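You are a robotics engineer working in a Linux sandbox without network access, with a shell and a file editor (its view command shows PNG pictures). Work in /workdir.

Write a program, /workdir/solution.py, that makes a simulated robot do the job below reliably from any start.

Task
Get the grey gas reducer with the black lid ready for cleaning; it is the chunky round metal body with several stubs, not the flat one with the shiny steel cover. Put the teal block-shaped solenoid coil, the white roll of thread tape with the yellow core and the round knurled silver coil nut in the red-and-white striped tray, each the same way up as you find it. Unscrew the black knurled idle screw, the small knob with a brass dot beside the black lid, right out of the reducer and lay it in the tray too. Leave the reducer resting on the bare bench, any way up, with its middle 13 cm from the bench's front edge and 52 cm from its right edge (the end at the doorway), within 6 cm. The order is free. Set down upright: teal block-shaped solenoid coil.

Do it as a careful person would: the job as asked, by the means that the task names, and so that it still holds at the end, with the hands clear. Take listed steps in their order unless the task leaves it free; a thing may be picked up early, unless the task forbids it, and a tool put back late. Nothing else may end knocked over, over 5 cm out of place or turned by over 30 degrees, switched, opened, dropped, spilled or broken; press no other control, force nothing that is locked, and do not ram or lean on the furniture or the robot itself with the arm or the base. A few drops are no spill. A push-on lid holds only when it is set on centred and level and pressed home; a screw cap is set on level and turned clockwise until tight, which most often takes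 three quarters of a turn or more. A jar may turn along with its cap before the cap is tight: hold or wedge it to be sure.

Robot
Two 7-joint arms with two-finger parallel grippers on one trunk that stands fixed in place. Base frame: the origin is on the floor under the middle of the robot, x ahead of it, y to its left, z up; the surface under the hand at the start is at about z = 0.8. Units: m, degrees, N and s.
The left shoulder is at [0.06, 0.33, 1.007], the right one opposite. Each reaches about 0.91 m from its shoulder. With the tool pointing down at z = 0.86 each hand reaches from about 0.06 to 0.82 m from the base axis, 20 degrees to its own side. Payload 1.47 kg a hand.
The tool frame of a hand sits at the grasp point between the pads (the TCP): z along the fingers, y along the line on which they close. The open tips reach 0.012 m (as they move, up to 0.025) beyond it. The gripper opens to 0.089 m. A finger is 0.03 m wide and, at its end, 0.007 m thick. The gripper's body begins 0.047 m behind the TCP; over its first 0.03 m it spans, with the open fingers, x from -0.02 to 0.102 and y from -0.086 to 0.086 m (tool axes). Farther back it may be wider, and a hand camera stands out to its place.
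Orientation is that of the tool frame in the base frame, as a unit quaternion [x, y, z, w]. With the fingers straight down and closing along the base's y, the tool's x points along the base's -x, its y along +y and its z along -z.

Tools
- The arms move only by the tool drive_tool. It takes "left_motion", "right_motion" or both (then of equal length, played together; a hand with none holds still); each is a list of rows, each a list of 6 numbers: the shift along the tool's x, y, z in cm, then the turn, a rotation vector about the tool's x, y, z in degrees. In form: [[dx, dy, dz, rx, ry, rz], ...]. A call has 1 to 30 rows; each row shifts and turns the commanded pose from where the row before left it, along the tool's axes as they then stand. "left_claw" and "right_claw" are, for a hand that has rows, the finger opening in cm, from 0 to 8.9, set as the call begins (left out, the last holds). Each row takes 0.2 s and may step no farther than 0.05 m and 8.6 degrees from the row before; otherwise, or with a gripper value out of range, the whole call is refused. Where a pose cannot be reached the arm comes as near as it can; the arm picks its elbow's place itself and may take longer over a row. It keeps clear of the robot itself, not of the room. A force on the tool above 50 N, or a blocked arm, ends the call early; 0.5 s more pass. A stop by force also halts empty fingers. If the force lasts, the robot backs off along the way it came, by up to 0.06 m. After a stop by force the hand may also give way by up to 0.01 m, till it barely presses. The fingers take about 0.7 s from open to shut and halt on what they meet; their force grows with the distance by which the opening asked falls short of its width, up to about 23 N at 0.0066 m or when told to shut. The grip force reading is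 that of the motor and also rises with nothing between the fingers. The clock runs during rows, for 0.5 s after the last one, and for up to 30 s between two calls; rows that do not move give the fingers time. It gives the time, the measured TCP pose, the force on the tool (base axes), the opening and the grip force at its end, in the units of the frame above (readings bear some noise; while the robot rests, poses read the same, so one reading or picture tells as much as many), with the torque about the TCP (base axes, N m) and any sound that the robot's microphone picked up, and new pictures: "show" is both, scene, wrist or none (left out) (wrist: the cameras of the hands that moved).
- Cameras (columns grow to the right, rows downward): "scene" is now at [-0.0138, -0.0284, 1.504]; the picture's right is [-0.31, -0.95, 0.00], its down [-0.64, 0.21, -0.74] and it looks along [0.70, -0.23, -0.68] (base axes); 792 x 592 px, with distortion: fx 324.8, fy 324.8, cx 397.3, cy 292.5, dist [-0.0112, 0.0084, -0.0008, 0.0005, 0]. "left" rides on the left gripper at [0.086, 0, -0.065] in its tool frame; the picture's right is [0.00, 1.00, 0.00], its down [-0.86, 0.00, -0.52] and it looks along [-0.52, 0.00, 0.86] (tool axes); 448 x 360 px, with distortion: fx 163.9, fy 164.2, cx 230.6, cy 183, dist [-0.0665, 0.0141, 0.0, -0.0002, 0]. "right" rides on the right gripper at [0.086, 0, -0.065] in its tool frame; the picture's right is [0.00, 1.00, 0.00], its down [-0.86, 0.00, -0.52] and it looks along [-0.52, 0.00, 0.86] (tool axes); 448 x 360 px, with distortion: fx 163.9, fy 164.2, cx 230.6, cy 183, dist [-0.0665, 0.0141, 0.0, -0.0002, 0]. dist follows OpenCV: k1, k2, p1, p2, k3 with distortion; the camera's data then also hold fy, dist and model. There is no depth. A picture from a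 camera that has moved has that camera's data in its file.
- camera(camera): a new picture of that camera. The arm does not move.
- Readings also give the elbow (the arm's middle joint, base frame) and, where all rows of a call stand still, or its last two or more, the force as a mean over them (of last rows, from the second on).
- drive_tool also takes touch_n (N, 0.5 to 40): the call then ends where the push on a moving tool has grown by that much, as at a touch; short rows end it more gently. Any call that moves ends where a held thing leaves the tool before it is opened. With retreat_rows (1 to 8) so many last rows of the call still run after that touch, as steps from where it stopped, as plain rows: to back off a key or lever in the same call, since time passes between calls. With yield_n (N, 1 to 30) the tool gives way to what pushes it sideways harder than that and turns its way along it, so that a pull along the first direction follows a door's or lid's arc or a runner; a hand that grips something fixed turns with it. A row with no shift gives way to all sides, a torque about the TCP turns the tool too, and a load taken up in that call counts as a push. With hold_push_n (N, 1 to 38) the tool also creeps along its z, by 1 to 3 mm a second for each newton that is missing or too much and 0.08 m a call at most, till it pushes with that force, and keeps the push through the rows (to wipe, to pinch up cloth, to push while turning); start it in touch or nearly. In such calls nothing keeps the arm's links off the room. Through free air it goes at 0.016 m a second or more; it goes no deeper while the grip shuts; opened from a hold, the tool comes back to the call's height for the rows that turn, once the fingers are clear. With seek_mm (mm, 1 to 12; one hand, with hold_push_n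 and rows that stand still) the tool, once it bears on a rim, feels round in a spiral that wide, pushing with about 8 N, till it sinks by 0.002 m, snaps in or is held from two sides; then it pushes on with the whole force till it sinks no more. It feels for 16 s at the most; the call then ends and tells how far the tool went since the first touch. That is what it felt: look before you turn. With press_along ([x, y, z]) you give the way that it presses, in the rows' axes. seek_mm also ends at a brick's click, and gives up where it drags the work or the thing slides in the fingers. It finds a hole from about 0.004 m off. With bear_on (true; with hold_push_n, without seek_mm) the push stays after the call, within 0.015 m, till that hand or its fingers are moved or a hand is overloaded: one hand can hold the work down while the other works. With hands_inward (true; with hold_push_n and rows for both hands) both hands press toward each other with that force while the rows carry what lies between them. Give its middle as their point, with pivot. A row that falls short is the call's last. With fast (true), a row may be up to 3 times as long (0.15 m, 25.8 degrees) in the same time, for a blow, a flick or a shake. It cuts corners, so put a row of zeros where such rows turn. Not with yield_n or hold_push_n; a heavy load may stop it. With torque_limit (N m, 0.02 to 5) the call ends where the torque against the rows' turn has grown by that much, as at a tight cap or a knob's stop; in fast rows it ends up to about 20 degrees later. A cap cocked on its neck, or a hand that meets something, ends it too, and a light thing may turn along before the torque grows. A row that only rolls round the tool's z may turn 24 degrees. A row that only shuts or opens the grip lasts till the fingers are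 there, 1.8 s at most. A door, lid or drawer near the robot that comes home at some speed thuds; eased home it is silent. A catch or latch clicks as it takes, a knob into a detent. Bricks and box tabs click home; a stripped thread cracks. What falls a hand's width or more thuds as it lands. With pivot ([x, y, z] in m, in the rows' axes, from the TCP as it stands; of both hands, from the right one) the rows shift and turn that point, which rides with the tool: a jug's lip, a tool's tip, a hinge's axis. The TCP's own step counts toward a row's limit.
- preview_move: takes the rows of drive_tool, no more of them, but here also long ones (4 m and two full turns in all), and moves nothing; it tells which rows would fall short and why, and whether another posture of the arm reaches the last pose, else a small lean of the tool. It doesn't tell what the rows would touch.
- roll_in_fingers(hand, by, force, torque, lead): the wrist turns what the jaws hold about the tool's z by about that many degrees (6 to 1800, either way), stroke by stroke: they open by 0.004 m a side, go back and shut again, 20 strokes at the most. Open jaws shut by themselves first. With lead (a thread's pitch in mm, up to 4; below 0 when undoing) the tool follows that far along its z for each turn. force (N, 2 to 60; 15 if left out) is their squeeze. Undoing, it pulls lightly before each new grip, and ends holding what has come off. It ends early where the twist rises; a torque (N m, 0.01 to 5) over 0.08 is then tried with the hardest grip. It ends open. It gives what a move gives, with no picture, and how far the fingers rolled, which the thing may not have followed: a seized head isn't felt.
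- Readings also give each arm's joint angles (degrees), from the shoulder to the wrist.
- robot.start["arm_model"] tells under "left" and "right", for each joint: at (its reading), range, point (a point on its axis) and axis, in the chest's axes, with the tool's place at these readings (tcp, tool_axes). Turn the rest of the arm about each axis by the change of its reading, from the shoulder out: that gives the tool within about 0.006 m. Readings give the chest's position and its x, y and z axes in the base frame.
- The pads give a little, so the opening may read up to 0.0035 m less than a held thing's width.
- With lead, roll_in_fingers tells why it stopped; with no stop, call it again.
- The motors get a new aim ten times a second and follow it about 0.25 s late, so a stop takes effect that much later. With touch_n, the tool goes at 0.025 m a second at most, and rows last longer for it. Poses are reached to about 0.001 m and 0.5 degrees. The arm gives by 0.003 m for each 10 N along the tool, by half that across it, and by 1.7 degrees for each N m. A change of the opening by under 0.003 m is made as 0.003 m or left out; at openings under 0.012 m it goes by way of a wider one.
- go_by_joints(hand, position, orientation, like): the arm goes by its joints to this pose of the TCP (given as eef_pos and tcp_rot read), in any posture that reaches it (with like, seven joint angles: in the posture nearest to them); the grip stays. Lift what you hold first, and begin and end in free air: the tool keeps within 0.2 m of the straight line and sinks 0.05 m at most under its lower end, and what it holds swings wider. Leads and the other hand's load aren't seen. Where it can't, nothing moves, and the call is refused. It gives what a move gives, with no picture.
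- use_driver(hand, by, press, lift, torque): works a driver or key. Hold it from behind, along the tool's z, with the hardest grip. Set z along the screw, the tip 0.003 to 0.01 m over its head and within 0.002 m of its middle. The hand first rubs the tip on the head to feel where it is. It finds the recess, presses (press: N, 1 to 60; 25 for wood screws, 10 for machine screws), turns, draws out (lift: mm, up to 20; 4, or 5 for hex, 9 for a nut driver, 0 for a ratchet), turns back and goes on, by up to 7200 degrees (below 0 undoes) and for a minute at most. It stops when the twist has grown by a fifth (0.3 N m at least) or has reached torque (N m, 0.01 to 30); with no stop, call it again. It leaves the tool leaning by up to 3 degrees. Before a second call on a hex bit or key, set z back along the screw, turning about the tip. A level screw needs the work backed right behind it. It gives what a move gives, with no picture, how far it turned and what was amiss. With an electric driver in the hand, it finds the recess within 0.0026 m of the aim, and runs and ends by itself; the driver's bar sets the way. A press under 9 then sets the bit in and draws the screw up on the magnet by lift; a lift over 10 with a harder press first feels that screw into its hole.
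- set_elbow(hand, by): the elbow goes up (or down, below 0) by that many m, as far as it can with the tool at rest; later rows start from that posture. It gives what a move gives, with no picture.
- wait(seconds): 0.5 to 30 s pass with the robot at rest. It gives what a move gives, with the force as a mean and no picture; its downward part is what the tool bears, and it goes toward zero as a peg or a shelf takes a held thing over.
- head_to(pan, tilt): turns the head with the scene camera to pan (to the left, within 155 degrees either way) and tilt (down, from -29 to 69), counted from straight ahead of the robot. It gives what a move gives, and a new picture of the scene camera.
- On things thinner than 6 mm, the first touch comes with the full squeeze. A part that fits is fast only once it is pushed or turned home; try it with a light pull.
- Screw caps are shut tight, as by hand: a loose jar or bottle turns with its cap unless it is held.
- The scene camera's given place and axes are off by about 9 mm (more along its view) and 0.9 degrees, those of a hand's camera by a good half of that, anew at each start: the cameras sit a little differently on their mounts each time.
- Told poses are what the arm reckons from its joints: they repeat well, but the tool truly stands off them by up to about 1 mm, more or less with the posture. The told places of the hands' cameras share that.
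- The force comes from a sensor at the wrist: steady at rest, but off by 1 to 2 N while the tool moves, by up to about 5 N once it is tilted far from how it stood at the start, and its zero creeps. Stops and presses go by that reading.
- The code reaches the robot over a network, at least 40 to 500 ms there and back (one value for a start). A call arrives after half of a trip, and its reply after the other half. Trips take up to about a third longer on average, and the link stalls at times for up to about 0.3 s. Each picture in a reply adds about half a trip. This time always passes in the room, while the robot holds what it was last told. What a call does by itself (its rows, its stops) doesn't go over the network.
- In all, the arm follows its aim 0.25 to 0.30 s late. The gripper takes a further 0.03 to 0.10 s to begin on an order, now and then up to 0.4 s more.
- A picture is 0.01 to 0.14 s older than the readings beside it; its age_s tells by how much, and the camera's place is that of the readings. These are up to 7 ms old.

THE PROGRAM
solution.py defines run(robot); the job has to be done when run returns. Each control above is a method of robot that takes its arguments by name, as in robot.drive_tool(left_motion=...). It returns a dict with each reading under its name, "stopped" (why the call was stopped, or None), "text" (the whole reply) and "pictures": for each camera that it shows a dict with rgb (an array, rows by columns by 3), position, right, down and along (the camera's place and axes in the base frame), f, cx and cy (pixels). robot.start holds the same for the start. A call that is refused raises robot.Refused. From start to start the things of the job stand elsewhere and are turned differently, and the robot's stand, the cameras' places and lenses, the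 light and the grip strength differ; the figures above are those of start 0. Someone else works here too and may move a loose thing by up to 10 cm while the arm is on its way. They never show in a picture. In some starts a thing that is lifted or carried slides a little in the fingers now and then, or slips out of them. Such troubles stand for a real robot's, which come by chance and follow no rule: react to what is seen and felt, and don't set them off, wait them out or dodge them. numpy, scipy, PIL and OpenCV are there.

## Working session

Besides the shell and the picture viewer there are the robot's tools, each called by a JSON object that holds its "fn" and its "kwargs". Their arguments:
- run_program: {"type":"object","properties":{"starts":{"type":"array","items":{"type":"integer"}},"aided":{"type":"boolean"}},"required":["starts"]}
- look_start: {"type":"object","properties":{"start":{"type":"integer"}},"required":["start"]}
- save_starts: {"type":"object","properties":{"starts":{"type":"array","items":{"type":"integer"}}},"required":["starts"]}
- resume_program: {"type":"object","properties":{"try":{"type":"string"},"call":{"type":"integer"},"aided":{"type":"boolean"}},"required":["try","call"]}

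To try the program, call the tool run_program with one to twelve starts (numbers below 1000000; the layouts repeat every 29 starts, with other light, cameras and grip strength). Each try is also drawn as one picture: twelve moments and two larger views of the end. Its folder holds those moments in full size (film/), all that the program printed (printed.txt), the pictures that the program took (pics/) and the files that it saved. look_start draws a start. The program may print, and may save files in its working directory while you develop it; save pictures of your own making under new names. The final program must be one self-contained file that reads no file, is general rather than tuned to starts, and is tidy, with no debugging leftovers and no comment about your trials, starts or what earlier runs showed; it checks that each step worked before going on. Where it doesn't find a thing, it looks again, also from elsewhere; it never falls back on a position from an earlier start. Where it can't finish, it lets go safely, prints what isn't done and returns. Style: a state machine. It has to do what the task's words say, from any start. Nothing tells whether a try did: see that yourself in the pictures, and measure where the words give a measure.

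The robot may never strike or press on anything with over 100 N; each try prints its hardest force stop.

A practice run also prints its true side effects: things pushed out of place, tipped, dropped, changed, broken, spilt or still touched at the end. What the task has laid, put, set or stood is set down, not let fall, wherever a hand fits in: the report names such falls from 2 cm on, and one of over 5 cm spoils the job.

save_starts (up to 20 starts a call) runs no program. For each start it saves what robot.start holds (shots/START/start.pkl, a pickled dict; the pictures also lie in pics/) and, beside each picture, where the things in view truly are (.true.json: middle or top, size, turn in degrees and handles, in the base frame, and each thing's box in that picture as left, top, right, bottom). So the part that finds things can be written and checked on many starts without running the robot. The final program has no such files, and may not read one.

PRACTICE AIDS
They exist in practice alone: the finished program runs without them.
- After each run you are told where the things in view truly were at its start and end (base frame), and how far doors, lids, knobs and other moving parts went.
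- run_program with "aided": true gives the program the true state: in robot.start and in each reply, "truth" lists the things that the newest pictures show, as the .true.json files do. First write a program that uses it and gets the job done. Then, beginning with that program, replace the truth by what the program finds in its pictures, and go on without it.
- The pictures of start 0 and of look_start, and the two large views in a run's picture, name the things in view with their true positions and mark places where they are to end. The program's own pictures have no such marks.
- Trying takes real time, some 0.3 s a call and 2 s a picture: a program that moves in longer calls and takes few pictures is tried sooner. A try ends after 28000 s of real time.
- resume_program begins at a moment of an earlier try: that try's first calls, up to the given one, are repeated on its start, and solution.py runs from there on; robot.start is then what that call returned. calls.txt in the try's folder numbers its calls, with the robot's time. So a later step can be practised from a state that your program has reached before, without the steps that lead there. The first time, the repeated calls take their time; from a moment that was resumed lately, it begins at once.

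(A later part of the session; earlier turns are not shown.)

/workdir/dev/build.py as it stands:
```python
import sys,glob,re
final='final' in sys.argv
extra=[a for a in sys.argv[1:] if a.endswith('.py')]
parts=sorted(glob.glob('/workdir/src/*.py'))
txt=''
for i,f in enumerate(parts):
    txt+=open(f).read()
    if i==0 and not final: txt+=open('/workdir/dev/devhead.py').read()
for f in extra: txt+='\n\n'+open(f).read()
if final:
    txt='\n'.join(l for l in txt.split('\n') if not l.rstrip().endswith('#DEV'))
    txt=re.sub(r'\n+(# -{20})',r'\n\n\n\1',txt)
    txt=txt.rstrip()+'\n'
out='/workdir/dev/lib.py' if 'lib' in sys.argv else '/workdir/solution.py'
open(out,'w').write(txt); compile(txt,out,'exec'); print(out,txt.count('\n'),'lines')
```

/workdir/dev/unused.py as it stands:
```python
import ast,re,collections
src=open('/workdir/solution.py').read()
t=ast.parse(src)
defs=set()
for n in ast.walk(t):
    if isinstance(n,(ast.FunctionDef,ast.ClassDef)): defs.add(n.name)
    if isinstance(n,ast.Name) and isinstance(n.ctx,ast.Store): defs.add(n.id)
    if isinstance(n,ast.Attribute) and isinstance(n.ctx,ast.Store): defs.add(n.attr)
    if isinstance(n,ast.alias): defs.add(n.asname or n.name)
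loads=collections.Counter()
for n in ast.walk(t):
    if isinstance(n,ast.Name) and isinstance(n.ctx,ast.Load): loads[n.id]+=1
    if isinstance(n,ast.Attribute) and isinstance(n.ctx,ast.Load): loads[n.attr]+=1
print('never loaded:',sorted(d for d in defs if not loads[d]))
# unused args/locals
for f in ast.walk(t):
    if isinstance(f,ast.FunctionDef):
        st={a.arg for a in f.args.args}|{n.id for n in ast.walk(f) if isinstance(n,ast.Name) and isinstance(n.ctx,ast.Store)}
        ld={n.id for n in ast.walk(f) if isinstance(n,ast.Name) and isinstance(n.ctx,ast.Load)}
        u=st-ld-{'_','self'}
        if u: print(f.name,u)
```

```bash
cd /workdir && for r in runs/038_start26 runs/038_start28 runs/038_start100; do echo "== $r"; awk '/GRIP_REDUCER/{p=1} p' $r/log.txt | grep -E ' short| width| sunk| down|SETBACK|INJECT|inject|~ reducer|missed' | sed 's/  */ /g' | cut -c1-100 | grep -v "SETBACK injected"| head -32; done | cut -c1-100; cat dev/t38.out | tail -n +10
```

```text
== runs/038_start26
 143.4 short 1.5 0.2 [-0.8 -0.8 -1.7] [ -1.6 77. 56.4 49.1 4.9 38.7 -167.1]
 145.2 width 0.0748 [-0.06 -0.39 -1.3 ]
 152.3 ~ reducer [0.783, 0.082, 0.857] 168.0 61 -> [0.6, 0.134, 0.872] 176.0 60
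 154.3 INJECT 21 33 -7
 160.5 ~ reducer [0.6, 0.129, 0.867] 169.0 54 -> [0.594, 0.122, 0.856] 168.0 62
 160.5 sunk 9.6 [-3.8 0.6 -1.9]
 163.4 SETBACK the right hand fell short of its aim
 193.1 short 0.8 0.4 [-1.1 -0.2 -1.8] [ -23.3 65.8 67.7 111.3 -13.1 -2.3 -155.1]
 194.9 width 0.0751 [-0.9 -1.26 -1.77]
 199.2 ~ reducer [0.593, 0.121, 0.856] 169.0 62 -> [0.582, 0.126, 0.877] 170.0 62
 203.9 INJECT 7 18 -22
 210.3 ~ reducer [0.582, 0.118, 0.868] 149.0 52 -> [0.578, 0.109, 0.855] 147.0 62
 210.3 sunk 7.3 [ 0.1 -1.2 -1.1]
 253.1 short 0.9 0.3 [-1.2 -0.8 -1.8] [ -15.1 54.9 63.3 122.3 11. -30.9 -150.3]
 255.0 width 0.0748 [-1.2 -0.69 0.74]
 260.5 ~ reducer [0.58, 0.104, 0.854] 147.0 63 -> [0.548, 0.122, 0.872] 155.0 61
 264.5 INJECT 13 33 -23
 266.4 ~ reducer [0.55, 0.119, 0.872] 133.0 61 -> [0.546, 0.117, 0.868] 132.0 52
 270.8 ~ reducer [0.545, 0.117, 0.867] 132.0 54 -> [0.539, 0.11, 0.854] 133.0 63
 270.8 sunk 5.9 [ 0.3 -2. -0.7]
 312.5 short 1.1 0.1 [-1.6 -1. -1.8] [ -4.5 55.4 64.8 125. 27. -53.5 -151.4]
 314.4 width 0.0751 [-2.41 -0.53 0.1 ]
 322.6 ~ reducer [0.539, 0.109, 0.854] 133.0 63 -> [0.495, 0.154, 0.869] 161.0 47
 325.6 ~ reducer [0.495, 0.154, 0.869] 161.0 47 -> [0.471, 0.177, 0.868] 177.0 49
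 327.2 down True [ 5.2 -2.3 19.2] [-1.8 -2.8 -1.8] 0.0712
 329.0 ~ reducer [0.471, 0.176, 0.867] 177.0 50 -> [0.472, 0.17, 0.86] 177.0 55
 330.8 ~ reducer [0.472, 0.17, 0.86] 177.0 55 -> [0.477, 0.164, 0.852] 176.0 61
 330.8 sunk 9.2 [ 1.3 3.3 -0.1]
 333.0 missed reducer 1 views rival 0.16/10 at [0.446 0.176 0.852] truth [0.477, 0.163, 0.852]
 341.7 SETBACK go_by_joints was refused: it found no way there; nothing moved
== runs/038_start28
 138.1 short 1.2 0.4 [1.1 0.2 0.5] [ -22.8 73.6 68. 80.1 -8.8 27.8 -161.2]
 140.3 width 0.0749 [-0.12 -0.26 0.49]
 147.7 ~ reducer [0.733, 0.033, 0.857] 168.0 61 -> [0.539, 0.089, 0.872] 176.0 60
 152.3 INJECT 22 33 -20
 154.2 ~ reducer [0.542, 0.086, 0.872] 157.0 60 -> [0.54, 0.083, 0.867] 156.0 53
 158.6 ~ reducer [0.54, 0.081, 0.866] 157.0 54 -> [0.533, 0.076, 0.856] 156.0 62
 158.6 sunk 8.2 [-1.9 1.8 1.7]
 208.7 short 4.0 0.3 [-0.3 0.2 0.6] [ 152.1 -52.8 -110.8 134.5 2.9 -26.8 -155.1]
 210.8 width 0.0749 [0.17 0.09 1.32]
 216.9 ~ reducer [0.531, 0.076, 0.856] 157.0 62 -> [0.469, 0.1, 0.874] 170.0 61
 218.3 INJECT 16 25 -3
 220.3 ~ reducer [0.469, 0.1, 0.874] 168.0 61 -> [0.468, 0.098, 0.867] 168.0 49
 225.2 ~ reducer [0.468, 0.096, 0.866] 168.0 50 -> [0.466, 0.085, 0.853] 166.0 60
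 225.2 sunk 6.4 [2.6 0.5 2. ]
 273.6 short 1.0 0.3 [0. 0.1 0.7] [ 147.8 -51.8 -110.8 139.5 -15.1 -19.2 -139.5]
 275.6 width 0.0752 [-0.21 0.13 1.19]
 280.1 ~ reducer [0.466, 0.083, 0.852] 165.0 61 -> [0.443, 0.1, 0.871] 173.0 60
 284.1 INJECT 12 19 -21
 286.4 ~ reducer [0.443, 0.098, 0.872] 152.0 60 -> [0.443, 0.096, 0.865] 152.0 51
 290.6 ~ reducer [0.442, 0.094, 0.863] 152.0 52 -> [0.438, 0.087, 0.852] 152.0 61
 290.6 sunk 6.8 [ 0.1 -0.1 -2.4]
== runs/038_start100
 123.4 short 0.4 0.3 [-3.5 -1.8 -2.5] [ -12. 76.7 63.1 58.6 -2.4 38.3 -166.7]
 125.2 width 0.0752 [-3.49 -1.45 -0.79]
 131.6 ~ reducer [0.783, 0.032, 0.857] 168.0 61 -> [0.633, 0.075, 0.871] 175.0 60
 134.0 INJECT 18 33 -6
 140.8 ~ reducer [0.634, 0.068, 0.866] 169.0 54 -> [0.631, 0.062, 0.857] 168.0 61
 140.8 sunk 3.4 [-3.5 -1.4 -2.4]
 171.3 short 0.5 0.3 [-3.4 -1.9 -2.8] [ -31.1 67.9 70.4 106.8 -12.8 10.5 -154.5]
 173.1 width 0.0748 [-3.89 -1.68 -1.02]
 177.5 ~ reducer [0.632, 0.062, 0.858] 168.0 61 -> [0.598, 0.075, 0.872] 170.0 60
 182.5 INJECT 8 20 -24
 184.3 ~ reducer [0.6, 0.071, 0.872] 146.0 60 -> [0.598, 0.068, 0.867] 146.0 53
 188.3 ~ reducer [0.597, 0.066, 0.865] 146.0 55 -> [0.59, 0.062, 0.856] 146.0 62
 188.3 sunk 7.6 [-5.6 -0.1 -1.4]
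 233.5 short 0.6 0.4 [-4.5 -1.5 -2.1] [ -19. 49.3 58.3 126.9 -1.4 -30.8 -142. ]
 235.3 width 0.0748 [-4.72 -1.33 -1.59]
 242.8 ~ reducer [0.59, 0.062, 0.856] 147.0 62 -> [0.511, 0.099, 0.873] 169.0 60
 243.8 INJECT 22 32 2
 245.6 ~ reducer [0.511, 0.1, 0.873] 171.0 60 -> [0.51, 0.097, 0.867] 171.0 49
 249.9 ~ reducer [0.51, 0.096, 0.866] 170.0 50 -> [0.508, 0.085, 0.853] 170.0 60
 249.9 sunk 7.3 [-0.8 -0.7 -2.6]
 292.9 short 0.5 0.4 [-3.5 -1.7 -3.1] [ -34.5 59.3 70.8 130.7 -16.2 -7.6 -145.7]
 294.9 width 0.0748 [-2.88 -1.85 -2.51]
 300.9 ~ reducer [0.51, 0.082, 0.853] 168.0 61 -> [0.463, 0.123, 0.873] -178.0 61
 303.7 ~ reducer [0.463, 0.123, 0.873] -178.0 61 -> [0.463, 0.124, 0.853] -178.0 61
 303.7 down True [-0.8 1.2 -0.3] [ -3.1 -0.8 -11.7] 0.0748
 306.8 sunk -1.1 [-3.06 -1.58 -4.14]
023_start22 . . . . . . . . . . . .
023_start23 . . . . . . . . . . . nut@378/4:None old None nut@435/4:199 old 199 nut@478/4:140 old 140
023_start24 . . . . . . . . . . . . .
022_start10 . . . . .
022_start15 . . . . . .
022_start18 . . . . . . . .
022_start8 . . . . . . . .
```

```bash
cd /workdir && awk '$1>=160 && $1<=166' runs/038_start26/log.txt | grep -E '^ *[0-9]+\.[0-9] ' | cut -c1-200 | head; echo ...; awk '$1>=333' runs/038_start26/log.txt | grep -E '^ *[0-9]+\.[0-9] ' | cut -c1-200 | head -30
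```

```text
 160.5    ~ reducer [0.6, 0.129, 0.867] 169.0 54 -> [0.594, 0.122, 0.856] 168.0 62
 160.5    ~ screw [0.525, 0.121, 0.924] 169.0 54 -> [0.515, 0.108, 0.906] 168.0 62
 160.5    sunk 9.6 [-3.8  0.6 -1.9]
 163.4    go right [0.573 0.031 0.945] err 8.2 mm 0.4 deg [ -43   61   78  120  -12   10 -152] time_s: 163.4
 163.4 SETBACK the right hand fell short of its aim
 163.4 RECOVER reducer
 163.4    recover [0.5764 0.026  0.9391] 0.0887 [-1.  -0.4 -1.5] None
...
 333.0    go right [0.468 0.063 0.943] err 4.2 mm 0.2 deg [ -46   63   83  132  -15   12 -154] 
 333.0    missed reducer 1 views rival 0.16/10 at [0.446 0.176 0.852] truth [0.477, 0.163, 0.852]
 333.0 CHOOSE reducer
 333.0 SEARCH reducer
 336.1    unwind [-58.  11. 115. 122.  -8.  38. -96.]
 341.7 SETBACK go_by_joints was refused: it found no way there; nothing moved
 341.7 RECOVER reducer
 341.7    recover [ 0.4696 -0.1396  1.0675] 0.0887 [-0.8 -0.1 -0.6] None
 341.7 CHOOSE reducer
 341.7 SEARCH reducer
 341.7    unwind [-95.  10. 125. 106.  -8.  80.   7.]
 358.0    saw reducer 3 views 0.60/144 err [-1.   0.6 -0.2] yaw 0.6 tilt 61/61 rival 0.27/34 at [0.332 0.212 0.863]
 358.0 CHOOSE reducer
 358.0 INSPECT reducer
 358.0 CHOOSE reducer
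 358.0 FINISH reducer
 371.4    go right [ 0.429 -0.588  1.097] err 2.9 mm 0.4 deg [-150   10  122  101   -8   85    7] 
```

```bash
cd /workdir && cp -r src old/src_038 && python3 dev/build.py final && awk 'length>120' solution.py; python3 dev/unused.py
```

```text
/workdir/solution.py 1519 lines
never loaded: ['_', '__init__', 'approach_part', 'approach_screw', 'carry', 'choose', 'finish', 'grip_reducer', 'inspect', 'pick_part', 'set_down', 'survey', 'unscrew']
```

{"fn": "run_program", "kwargs": {"starts": [110,111,112,113,114,115,116,117,118,119,120,121], "aided": false}}

```text
start 110: the program ran to its end; ended at 733 s after 354 calls; force stops 0; side effects: none; picture: runs/039_start110/film.png
truly, at the start (base frame, m): teal solenoid coil middle [0.595, -0.002, 0.825], turned -125.0 degrees; striped card tray top [0.41, -0.07, 0.802], turned -90.0 degrees; thread tape spool middle [0.568, 0.103, 0.813], turned 108.0 degrees; knurled coil nut middle [0.655, -0.06, 0.811], turned -90.0 degrees; black-lidded gas reducer middle [0.733, 0.082, 0.857], turned 168.0 degrees; bench front strip top [0.41, 0.28, 0.8], turned -90.0 degrees; black knurled idle screw middle [0.657, 0.069, 0.912], turned 168.0 degrees; striped card tray middle [0.41, -0.07, 0.81], turned -90.0 degrees; hex key middle [0.575, -0.131, 0.807], turned -88.0 degrees
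truly, at the end (base frame, m): teal solenoid coil middle [0.41, -0.12, 0.824], turned -89.0 degrees; striped card tray top [0.41, -0.07, 0.802], turned -90.0 degrees; thread tape spool middle [0.411, -0.07, 0.812], turned 109.0 degrees; knurled coil nut middle [0.398, -0.009, 0.81], turned -142.0 degrees; black-lidded gas reducer middle [0.413, 0.172, 0.852], turned -178.0 degrees; bench front strip top [0.41, 0.28, 0.8], turned -90.0 degrees; cotton waste wad middle [0.622, 0.758, 0.82]; floral cloth middle [0.718, 0.428, 0.804], its own corners [[0.534, 0.634, 0.801], [0.549, 0.22, 0.801], [0.893, 0.22, 0.801], [0.877, 0.644, 0.801]], 84% lying open
truly, parts that move: pliers jaw turns from 0 (shut) to 32 (open) degrees: 0 at the start, 0 to 0 on the way, 0 at the end

start 111: the program ran to its end; ended at 617 s after 339 calls; force stops 0; side effects: none; picture: runs/039_start111/film.png
truly, at the start (base frame, m): teal solenoid coil middle [0.595, -0.052, 0.825], turned -125.0 degrees; striped card tray top [0.41, -0.12, 0.802], turned -90.0 degrees; thread tape spool middle [0.579, 0.042, 0.813], turned -177.0 degrees; knurled coil nut middle [0.655, -0.11, 0.811], turned -90.0 degrees; black-lidded gas reducer middle [0.733, 0.032, 0.857], turned 168.0 degrees; bench front strip top [0.41, 0.23, 0.8], turned -90.0 degrees; striped card tray middle [0.41, -0.12, 0.81], turned -90.0 degrees; black knurled idle screw middle [0.657, 0.019, 0.912], turned 168.0 degrees; hex key middle [0.575, -0.181, 0.807], turned -88.0 degrees
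truly, at the end (base frame, m): teal solenoid coil middle [0.414, -0.167, 0.824], turned 179.0 degrees; striped card tray top [0.41, -0.12, 0.802], turned -90.0 degrees; thread tape spool middle [0.413, -0.117, 0.812], turned 180.0 degrees; knurled coil nut middle [0.398, -0.063, 0.81], turned -89.0 degrees; black-lidded gas reducer middle [0.427, 0.121, 0.852], turned 174.0 degrees; bench front strip top [0.41, 0.23, 0.8], turned -90.0 degrees; cotton waste wad middle [0.622, 0.708, 0.82]
truly, parts that move: pliers jaw turns from 0 (shut) to 32 (open) degrees: 0 at the start, 0 to 0 on the way, 0 at the end

start 112: the program ran to its end; ended at 589 s after 322 calls; force stops 0; side effects: none; picture: runs/039_start112/film.png
truly, at the start (base frame, m): teal solenoid coil middle [0.595, -0.002, 0.825], turned -125.0 degrees; striped card tray top [0.41, -0.07, 0.802], turned -90.0 degrees; thread tape spool middle [0.571, 0.171, 0.813], turned 116.0 degrees; knurled coil nut middle [0.655, -0.06, 0.811], turned -90.0 degrees; black-lidded gas reducer middle [0.733, 0.082, 0.857], turned 168.0 degrees; bench front strip top [0.41, 0.28, 0.8], turned -90.0 degrees; striped card tray middle [0.41, -0.07, 0.81], turned -90.0 degrees; hex key middle [0.575, -0.131, 0.807], turned -88.0 degrees; black knurled idle screw middle [0.657, 0.069, 0.912], turned 168.0 degrees; green screwdriver middle [0.612, -0.216, 0.817], turned -107.0 degrees
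truly, at the end (base frame, m): teal solenoid coil middle [0.413, -0.119, 0.824], turned 180.0 degrees; striped card tray top [0.41, -0.07, 0.802], turned -90.0 degrees; thread tape spool middle [0.412, -0.073, 0.812], turned -124.0 degrees; knurled coil nut middle [0.399, -0.012, 0.81], turned -91.0 degrees; black-lidded gas reducer middle [0.41, 0.175, 0.852], turned -177.0 degrees; bench front strip top [0.41, 0.28, 0.8], turned -90.0 degrees; cotton waste wad middle [0.622, 0.758, 0.82]; floral cloth middle [0.718, 0.428, 0.804], its own corners [[0.534, 0.634, 0.801], [0.549, 0.22, 0.801], [0.893, 0.22, 0.801], [0.877, 0.644, 0.801]], 84% lying open
truly, parts that move: pliers jaw turns from 0 (shut) to 32 (open) degrees: 0 at the start, 0 to 0 on the way, 0 at the end

start 113: the program ran to its end; ended at 602 s after 329 calls; force stops 0; side effects: none; picture: runs/039_start113/film.png
truly, at the start (base frame, m): teal solenoid coil middle [0.645, -0.002, 0.825], turned -125.0 degrees; striped card tray top [0.46, -0.07, 0.802], turned -90.0 degrees; thread tape spool middle [0.626, 0.142, 0.813], turned 171.0 degrees; knurled coil nut middle [0.705, -0.06, 0.811], turned -90.0 degrees; black-lidded gas reducer middle [0.783, 0.082, 0.857], turned 168.0 degrees; bench front strip top [0.46, 0.28, 0.8], turned -90.0 degrees; striped card tray middle [0.46, -0.07, 0.81], turned -90.0 degrees; hex key middle [0.625, -0.131, 0.807], turned -88.0 degrees; green screwdriver middle [0.662, -0.216, 0.817], turned -107.0 degrees; black knurled idle screw middle [0.707, 0.069, 0.912], turned 168.0 degrees
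truly, at the end (base frame, m): teal solenoid coil middle [0.461, -0.116, 0.824], turned 180.0 degrees; striped card tray top [0.46, -0.07, 0.802], turned -90.0 degrees; thread tape spool middle [0.462, -0.069, 0.812], turned -52.0 degrees; knurled coil nut middle [0.447, -0.013, 0.81], turned -104.0 degrees; black-lidded gas reducer middle [0.475, 0.162, 0.852], turned 175.0 degrees; bench front strip top [0.46, 0.28, 0.8], turned -90.0 degrees; cotton waste wad middle [0.672, 0.758, 0.82]
truly, parts that move: pliers jaw turns from 0 (shut) to 32 (open) degrees: 0 at the start, 0 to 0 on the way, 0 at the end

start 114: the program ran to its end; ended at 660 s after 320 calls; force stops 0; side effects: none; picture: runs/039_start114/film.png
truly, at the start (base frame, m): teal solenoid coil middle [0.595, -0.052, 0.825], turned -125.0 degrees; striped card tray top [0.41, -0.12, 0.802], turned -90.0 degrees; thread tape spool middle [0.569, 0.125, 0.813], turned 106.0 degrees; knurled coil nut middle [0.655, -0.11, 0.811], turned -90.0 degrees; black-lidded gas reducer middle [0.733, 0.032, 0.857], turned 168.0 degrees; bench front strip top [0.41, 0.23, 0.8], turned -90.0 degrees; striped card tray middle [0.41, -0.12, 0.81], turned -90.0 degrees; black knurled idle screw middle [0.657, 0.019, 0.912], turned 168.0 degrees; hex key middle [0.575, -0.181, 0.807], turned -88.0 degrees
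truly, at the end (base frame, m): teal solenoid coil middle [0.412, -0.17, 0.824], turned 179.0 degrees; striped card tray top [0.41, -0.12, 0.802], turned -90.0 degrees; thread tape spool middle [0.412, -0.119, 0.812], turned 102.0 degrees; knurled coil nut middle [0.398, -0.064, 0.81], turned -91.0 degrees; black-lidded gas reducer middle [0.411, 0.122, 0.852], turned -178.0 degrees; bench front strip top [0.41, 0.23, 0.8], turned -90.0 degrees; cotton waste wad middle [0.622, 0.708, 0.82]
truly, parts that move: pliers jaw turns from 0 (shut) to 32 (open) degrees: 0 at the start, 0 to 0 on the way, 0 at the end

start 115: the program ran to its end; ended at 989 s after 430 calls; force stops 0; side effects: none; picture: runs/039_start115/film.png
truly, at the start (base frame, m): teal solenoid coil middle [0.595, -0.052, 0.825], turned -125.0 degrees; striped card tray top [0.41, -0.12, 0.802], turned -90.0 degrees; thread tape spool middle [0.582, 0.117, 0.813], turned -180.0 degrees; knurled coil nut middle [0.655, -0.11, 0.811], turned -90.0 degrees; black-lidded gas reducer middle [0.733, 0.032, 0.857], turned 168.0 degrees; bench front strip top [0.41, 0.23, 0.8], turned -90.0 degrees; striped card tray middle [0.41, -0.12, 0.81], turned -90.0 degrees; hex key middle [0.575, -0.181, 0.807], turned -88.0 degrees; black knurled idle screw middle [0.657, 0.019, 0.912], turned 168.0 degrees; green screwdriver middle [0.612, -0.266, 0.817], turned -107.0 degrees
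truly, at the end (base frame, m): teal solenoid coil middle [0.411, -0.166, 0.824], turned 180.0 degrees; striped card tray top [0.41, -0.12, 0.802], turned -90.0 degrees; thread tape spool middle [0.407, -0.115, 0.812], turned -105.0 degrees; knurled coil nut middle [0.396, -0.07, 0.81], turned -1.0 degrees; black-lidded gas reducer middle [0.41, 0.123, 0.852], turned -177.0 degrees; bench front strip top [0.41, 0.23, 0.8], turned -90.0 degrees; cotton waste wad middle [0.622, 0.708, 0.82]
truly, parts that move: pliers jaw turns from 0 (shut) to 32 (open) degrees: 0 at the start, 0 to 0 on the way, 0 at the end

start 116: the program ran to its end; ended at 591 s after 318 calls; force stops 0; side effects: none; picture: runs/039_start116/film.png
truly, at the start (base frame, m): teal solenoid coil middle [0.595, -0.002, 0.825], turned -125.0 degrees; striped card tray top [0.41, -0.07, 0.802], turned -90.0 degrees; thread tape spool middle [0.575, 0.105, 0.813], turned -152.0 degrees; knurled coil nut middle [0.655, -0.06, 0.811], turned -90.0 degrees; black-lidded gas reducer middle [0.733, 0.082, 0.857], turned 168.0 degrees; bench front strip top [0.41, 0.28, 0.8], turned -90.0 degrees; striped card tray middle [0.41, -0.07, 0.81], turned -90.0 degrees; hex key middle [0.575, -0.131, 0.807], turned -88.0 degrees; black knurled idle screw middle [0.657, 0.069, 0.912], turned 168.0 degrees; green screwdriver middle [0.612, -0.216, 0.817], turned -107.0 degrees
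truly, at the end (base frame, m): teal solenoid coil middle [0.413, -0.12, 0.824], turned 180.0 degrees; striped card tray top [0.41, -0.07, 0.802], turned -90.0 degrees; thread tape spool middle [0.409, -0.074, 0.812], turned -148.0 degrees; knurled coil nut middle [0.398, -0.014, 0.81], turned -90.0 degrees; black-lidded gas reducer middle [0.41, 0.171, 0.852], turned -176.0 degrees; bench front strip top [0.41, 0.28, 0.8], turned -90.0 degrees; cotton waste wad middle [0.622, 0.758, 0.82]; floral cloth middle [0.718, 0.428, 0.804], its own corners [[0.534, 0.634, 0.801], [0.549, 0.22, 0.801], [0.893, 0.22, 0.801], [0.877, 0.644, 0.801]], 84% lying open
truly, parts that move: pliers jaw turns from 0 (shut) to 32 (open) degrees: 0 at the start, 0 to 0 on the way, 0 at the end

start 117: the program ran to its end; ended at 633 s after 318 calls; force stops 0; side effects: none; picture: runs/039_start117/film.png
truly, at the start (base frame, m): teal solenoid coil middle [0.645, -0.002, 0.825], turned -125.0 degrees; striped card tray top [0.46, -0.07, 0.802], turned -90.0 degrees; thread tape spool middle [0.62, 0.134, 0.813], turned -114.0 degrees; knurled coil nut middle [0.705, -0.06, 0.811], turned -90.0 degrees; black-lidded gas reducer middle [0.783, 0.082, 0.857], turned 168.0 degrees; bench front strip top [0.46, 0.28, 0.8], turned -90.0 degrees; striped card tray middle [0.46, -0.07, 0.81], turned -90.0 degrees; hex key middle [0.625, -0.131, 0.807], turned -88.0 degrees; black knurled idle screw middle [0.707, 0.069, 0.912], turned 168.0 degrees; green screwdriver middle [0.662, -0.216, 0.817], turned -107.0 degrees
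truly, at the end (base frame, m): teal solenoid coil middle [0.462, -0.114, 0.824], turned 179.0 degrees; striped card tray top [0.46, -0.07, 0.802], turned -90.0 degrees; thread tape spool middle [0.466, -0.068, 0.812], turned 6.0 degrees; knurled coil nut middle [0.45, -0.009, 0.81], turned -91.0 degrees; black-lidded gas reducer middle [0.461, 0.173, 0.852], turned -177.0 degrees; bench front strip top [0.46, 0.28, 0.8], turned -90.0 degrees; cotton waste wad middle [0.672, 0.758, 0.82]
truly, parts that move: pliers jaw turns from 0 (shut) to 32 (open) degrees: 0 at the start, 0 to 0 on the way, 0 at the end

start 118: the program ran to its end; ended at 711 s after 348 calls; force stops 0; side effects: none; picture: runs/039_start118/film.png
truly, at the start (base frame, m): teal solenoid coil middle [0.595, -0.052, 0.825], turned -125.0 degrees; striped card tray top [0.41, -0.12, 0.802], turned -90.0 degrees; thread tape spool middle [0.572, 0.027, 0.813], turned 75.0 degrees; knurled coil nut middle [0.655, -0.11, 0.811], turned -90.0 degrees; black-lidded gas reducer middle [0.733, 0.032, 0.857], turned 168.0 degrees; bench front strip top [0.41, 0.23, 0.8], turned -90.0 degrees; striped card tray middle [0.41, -0.12, 0.81], turned -90.0 degrees; hex key middle [0.575, -0.181, 0.807], turned -88.0 degrees; black knurled idle screw middle [0.657, 0.019, 0.912], turned 168.0 degrees; green screwdriver middle [0.612, -0.266, 0.817], turned -107.0 degrees
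truly, at the end (base frame, m): teal solenoid coil middle [0.411, -0.174, 0.824], turned 0.0 degrees; striped card tray top [0.41, -0.12, 0.802], turned -90.0 degrees; thread tape spool middle [0.412, -0.118, 0.812], turned 93.0 degrees; knurled coil nut middle [0.399, -0.063, 0.81], turned -104.0 degrees; black-lidded gas reducer middle [0.418, 0.113, 0.852], turned 177.0 degrees; bench front strip top [0.41, 0.23, 0.8], turned -90.0 degrees; cotton waste wad middle [0.622, 0.708, 0.82]
truly, parts that move: pliers jaw turns from 0 (shut) to 32 (open) degrees: 0 at the start, 0 to 0 on the way, 0 at the end

start 119: the program ran to its end; ended at 647 s after 316 calls; force stops 0; side effects: none; picture: runs/039_start119/film.png
truly, at the start (base frame, m): teal solenoid coil middle [0.645, -0.052, 0.825], turned -125.0 degrees; striped card tray top [0.46, -0.12, 0.802], turned -90.0 degrees; thread tape spool middle [0.627, 0.063, 0.813], turned 78.0 degrees; knurled coil nut middle [0.705, -0.11, 0.811], turned -90.0 degrees; black-lidded gas reducer middle [0.783, 0.032, 0.857], turned 168.0 degrees; bench front strip top [0.46, 0.23, 0.8], turned -90.0 degrees; striped card tray middle [0.46, -0.12, 0.81], turned -90.0 degrees; black knurled idle screw middle [0.707, 0.019, 0.912], turned 168.0 degrees; hex key middle [0.625, -0.181, 0.807], turned -88.0 degrees
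truly, at the end (base frame, m): teal solenoid coil middle [0.461, -0.166, 0.824], turned 180.0 degrees; striped card tray top [0.46, -0.12, 0.802], turned -90.0 degrees; thread tape spool middle [0.462, -0.117, 0.812], turned 74.0 degrees; knurled coil nut middle [0.447, -0.063, 0.81], turned -91.0 degrees; black-lidded gas reducer middle [0.462, 0.121, 0.852], turned -177.0 degrees; bench front strip top [0.46, 0.23, 0.8], turned -90.0 degrees; cotton waste wad middle [0.672, 0.708, 0.82]
truly, parts that move: pliers jaw turns from 0 (shut) to 32 (open) degrees: 0 at the start, 0 to 0 on the way, 0 at the end

start 120: the program ran to its end; ended at 751 s after 355 calls; force stops 0; side effects: none; picture: runs/039_start120/film.png
truly, at the start (base frame, m): teal solenoid coil middle [0.595, -0.052, 0.825], turned -125.0 degrees; striped card tray top [0.41, -0.12, 0.802], turned -90.0 degrees; thread tape spool middle [0.567, 0.086, 0.813], turned 172.0 degrees; knurled coil nut middle [0.655, -0.11, 0.811], turned -90.0 degrees; black-lidded gas reducer middle [0.733, 0.032, 0.857], turned 168.0 degrees; bench front strip top [0.41, 0.23, 0.8], turned -90.0 degrees; striped card tray middle [0.41, -0.12, 0.81], turned -90.0 degrees; hex key middle [0.575, -0.181, 0.807], turned -88.0 degrees; black knurled idle screw middle [0.657, 0.019, 0.912], turned 168.0 degrees; green screwdriver middle [0.612, -0.266, 0.817], turned -107.0 degrees
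truly, at the end (base frame, m): teal solenoid coil middle [0.411, -0.166, 0.824], turned -179.0 degrees; striped card tray top [0.41, -0.12, 0.802], turned -90.0 degrees; thread tape spool middle [0.413, -0.118, 0.812], turned -174.0 degrees; knurled coil nut middle [0.398, -0.056, 0.81], turned -74.0 degrees; black-lidded gas reducer middle [0.411, 0.123, 0.852], turned -177.0 degrees; bench front strip top [0.41, 0.23, 0.8], turned -90.0 degrees; cotton waste wad middle [0.622, 0.708, 0.82]
truly, parts that move: pliers jaw turns from 0 (shut) to 32 (open) degrees: 0 at the start, 0 to 0 on the way, 0 at the end

start 121: the program ran to its end; ended at 619 s after 337 calls; force stops 0; side effects: none; picture: runs/039_start121/film.png
truly, at the start (base frame, m): teal solenoid coil middle [0.595, -0.102, 0.825], turned -125.0 degrees; striped card tray top [0.41, -0.17, 0.802], turned -90.0 degrees; thread tape spool middle [0.571, 0.049, 0.813], turned -84.0 degrees; knurled coil nut middle [0.655, -0.16, 0.811], turned -90.0 degrees; black-lidded gas reducer middle [0.733, -0.017, 0.857], turned 168.0 degrees; bench front strip top [0.41, 0.18, 0.8], turned -90.0 degrees; striped card tray middle [0.41, -0.17, 0.81], turned -90.0 degrees; black knurled idle screw middle [0.657, -0.03, 0.912], turned 168.0 degrees; hex key middle [0.575, -0.231, 0.807], turned -88.0 degrees
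truly, at the end (base frame, m): teal solenoid coil middle [0.412, -0.218, 0.824], turned 180.0 degrees; striped card tray top [0.41, -0.17, 0.802], turned -90.0 degrees; thread tape spool middle [0.412, -0.169, 0.812], turned -87.0 degrees; knurled coil nut middle [0.399, -0.111, 0.81], turned -91.0 degrees; black-lidded gas reducer middle [0.412, 0.071, 0.852], turned -177.0 degrees; bench front strip top [0.41, 0.18, 0.8], turned -90.0 degrees; cotton waste wad middle [0.622, 0.658, 0.82]
truly, parts that move: pliers jaw turns from 0 (shut) to 32 (open) degrees: 0 at the start, 0 to 0 on the way, 0 at the end
```

```bash
cd /workdir; ls runs | tail -20; ls runs/039_start110; ls runs/039_start110/pics | tail -12; cat runs/039_start110/printed.txt
```

```text
037_start100
037_start26
037_start27
037_start34
038_start100
038_start26
038_start28
038_start39
039_start110
039_start111
039_start112
039_start113
039_start114
039_start115
039_start116
039_start117
039_start118
039_start119
039_start120
039_start121
calls.txt
film
film.png
pics
printed.txt
solution.py
384_right.json
384_right.png
386_right.json
386_right.png
389_right.json
389_right.png
393_right.json
393_right.png
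396_right.json
396_right.png
398_right.json
398_right.png
```

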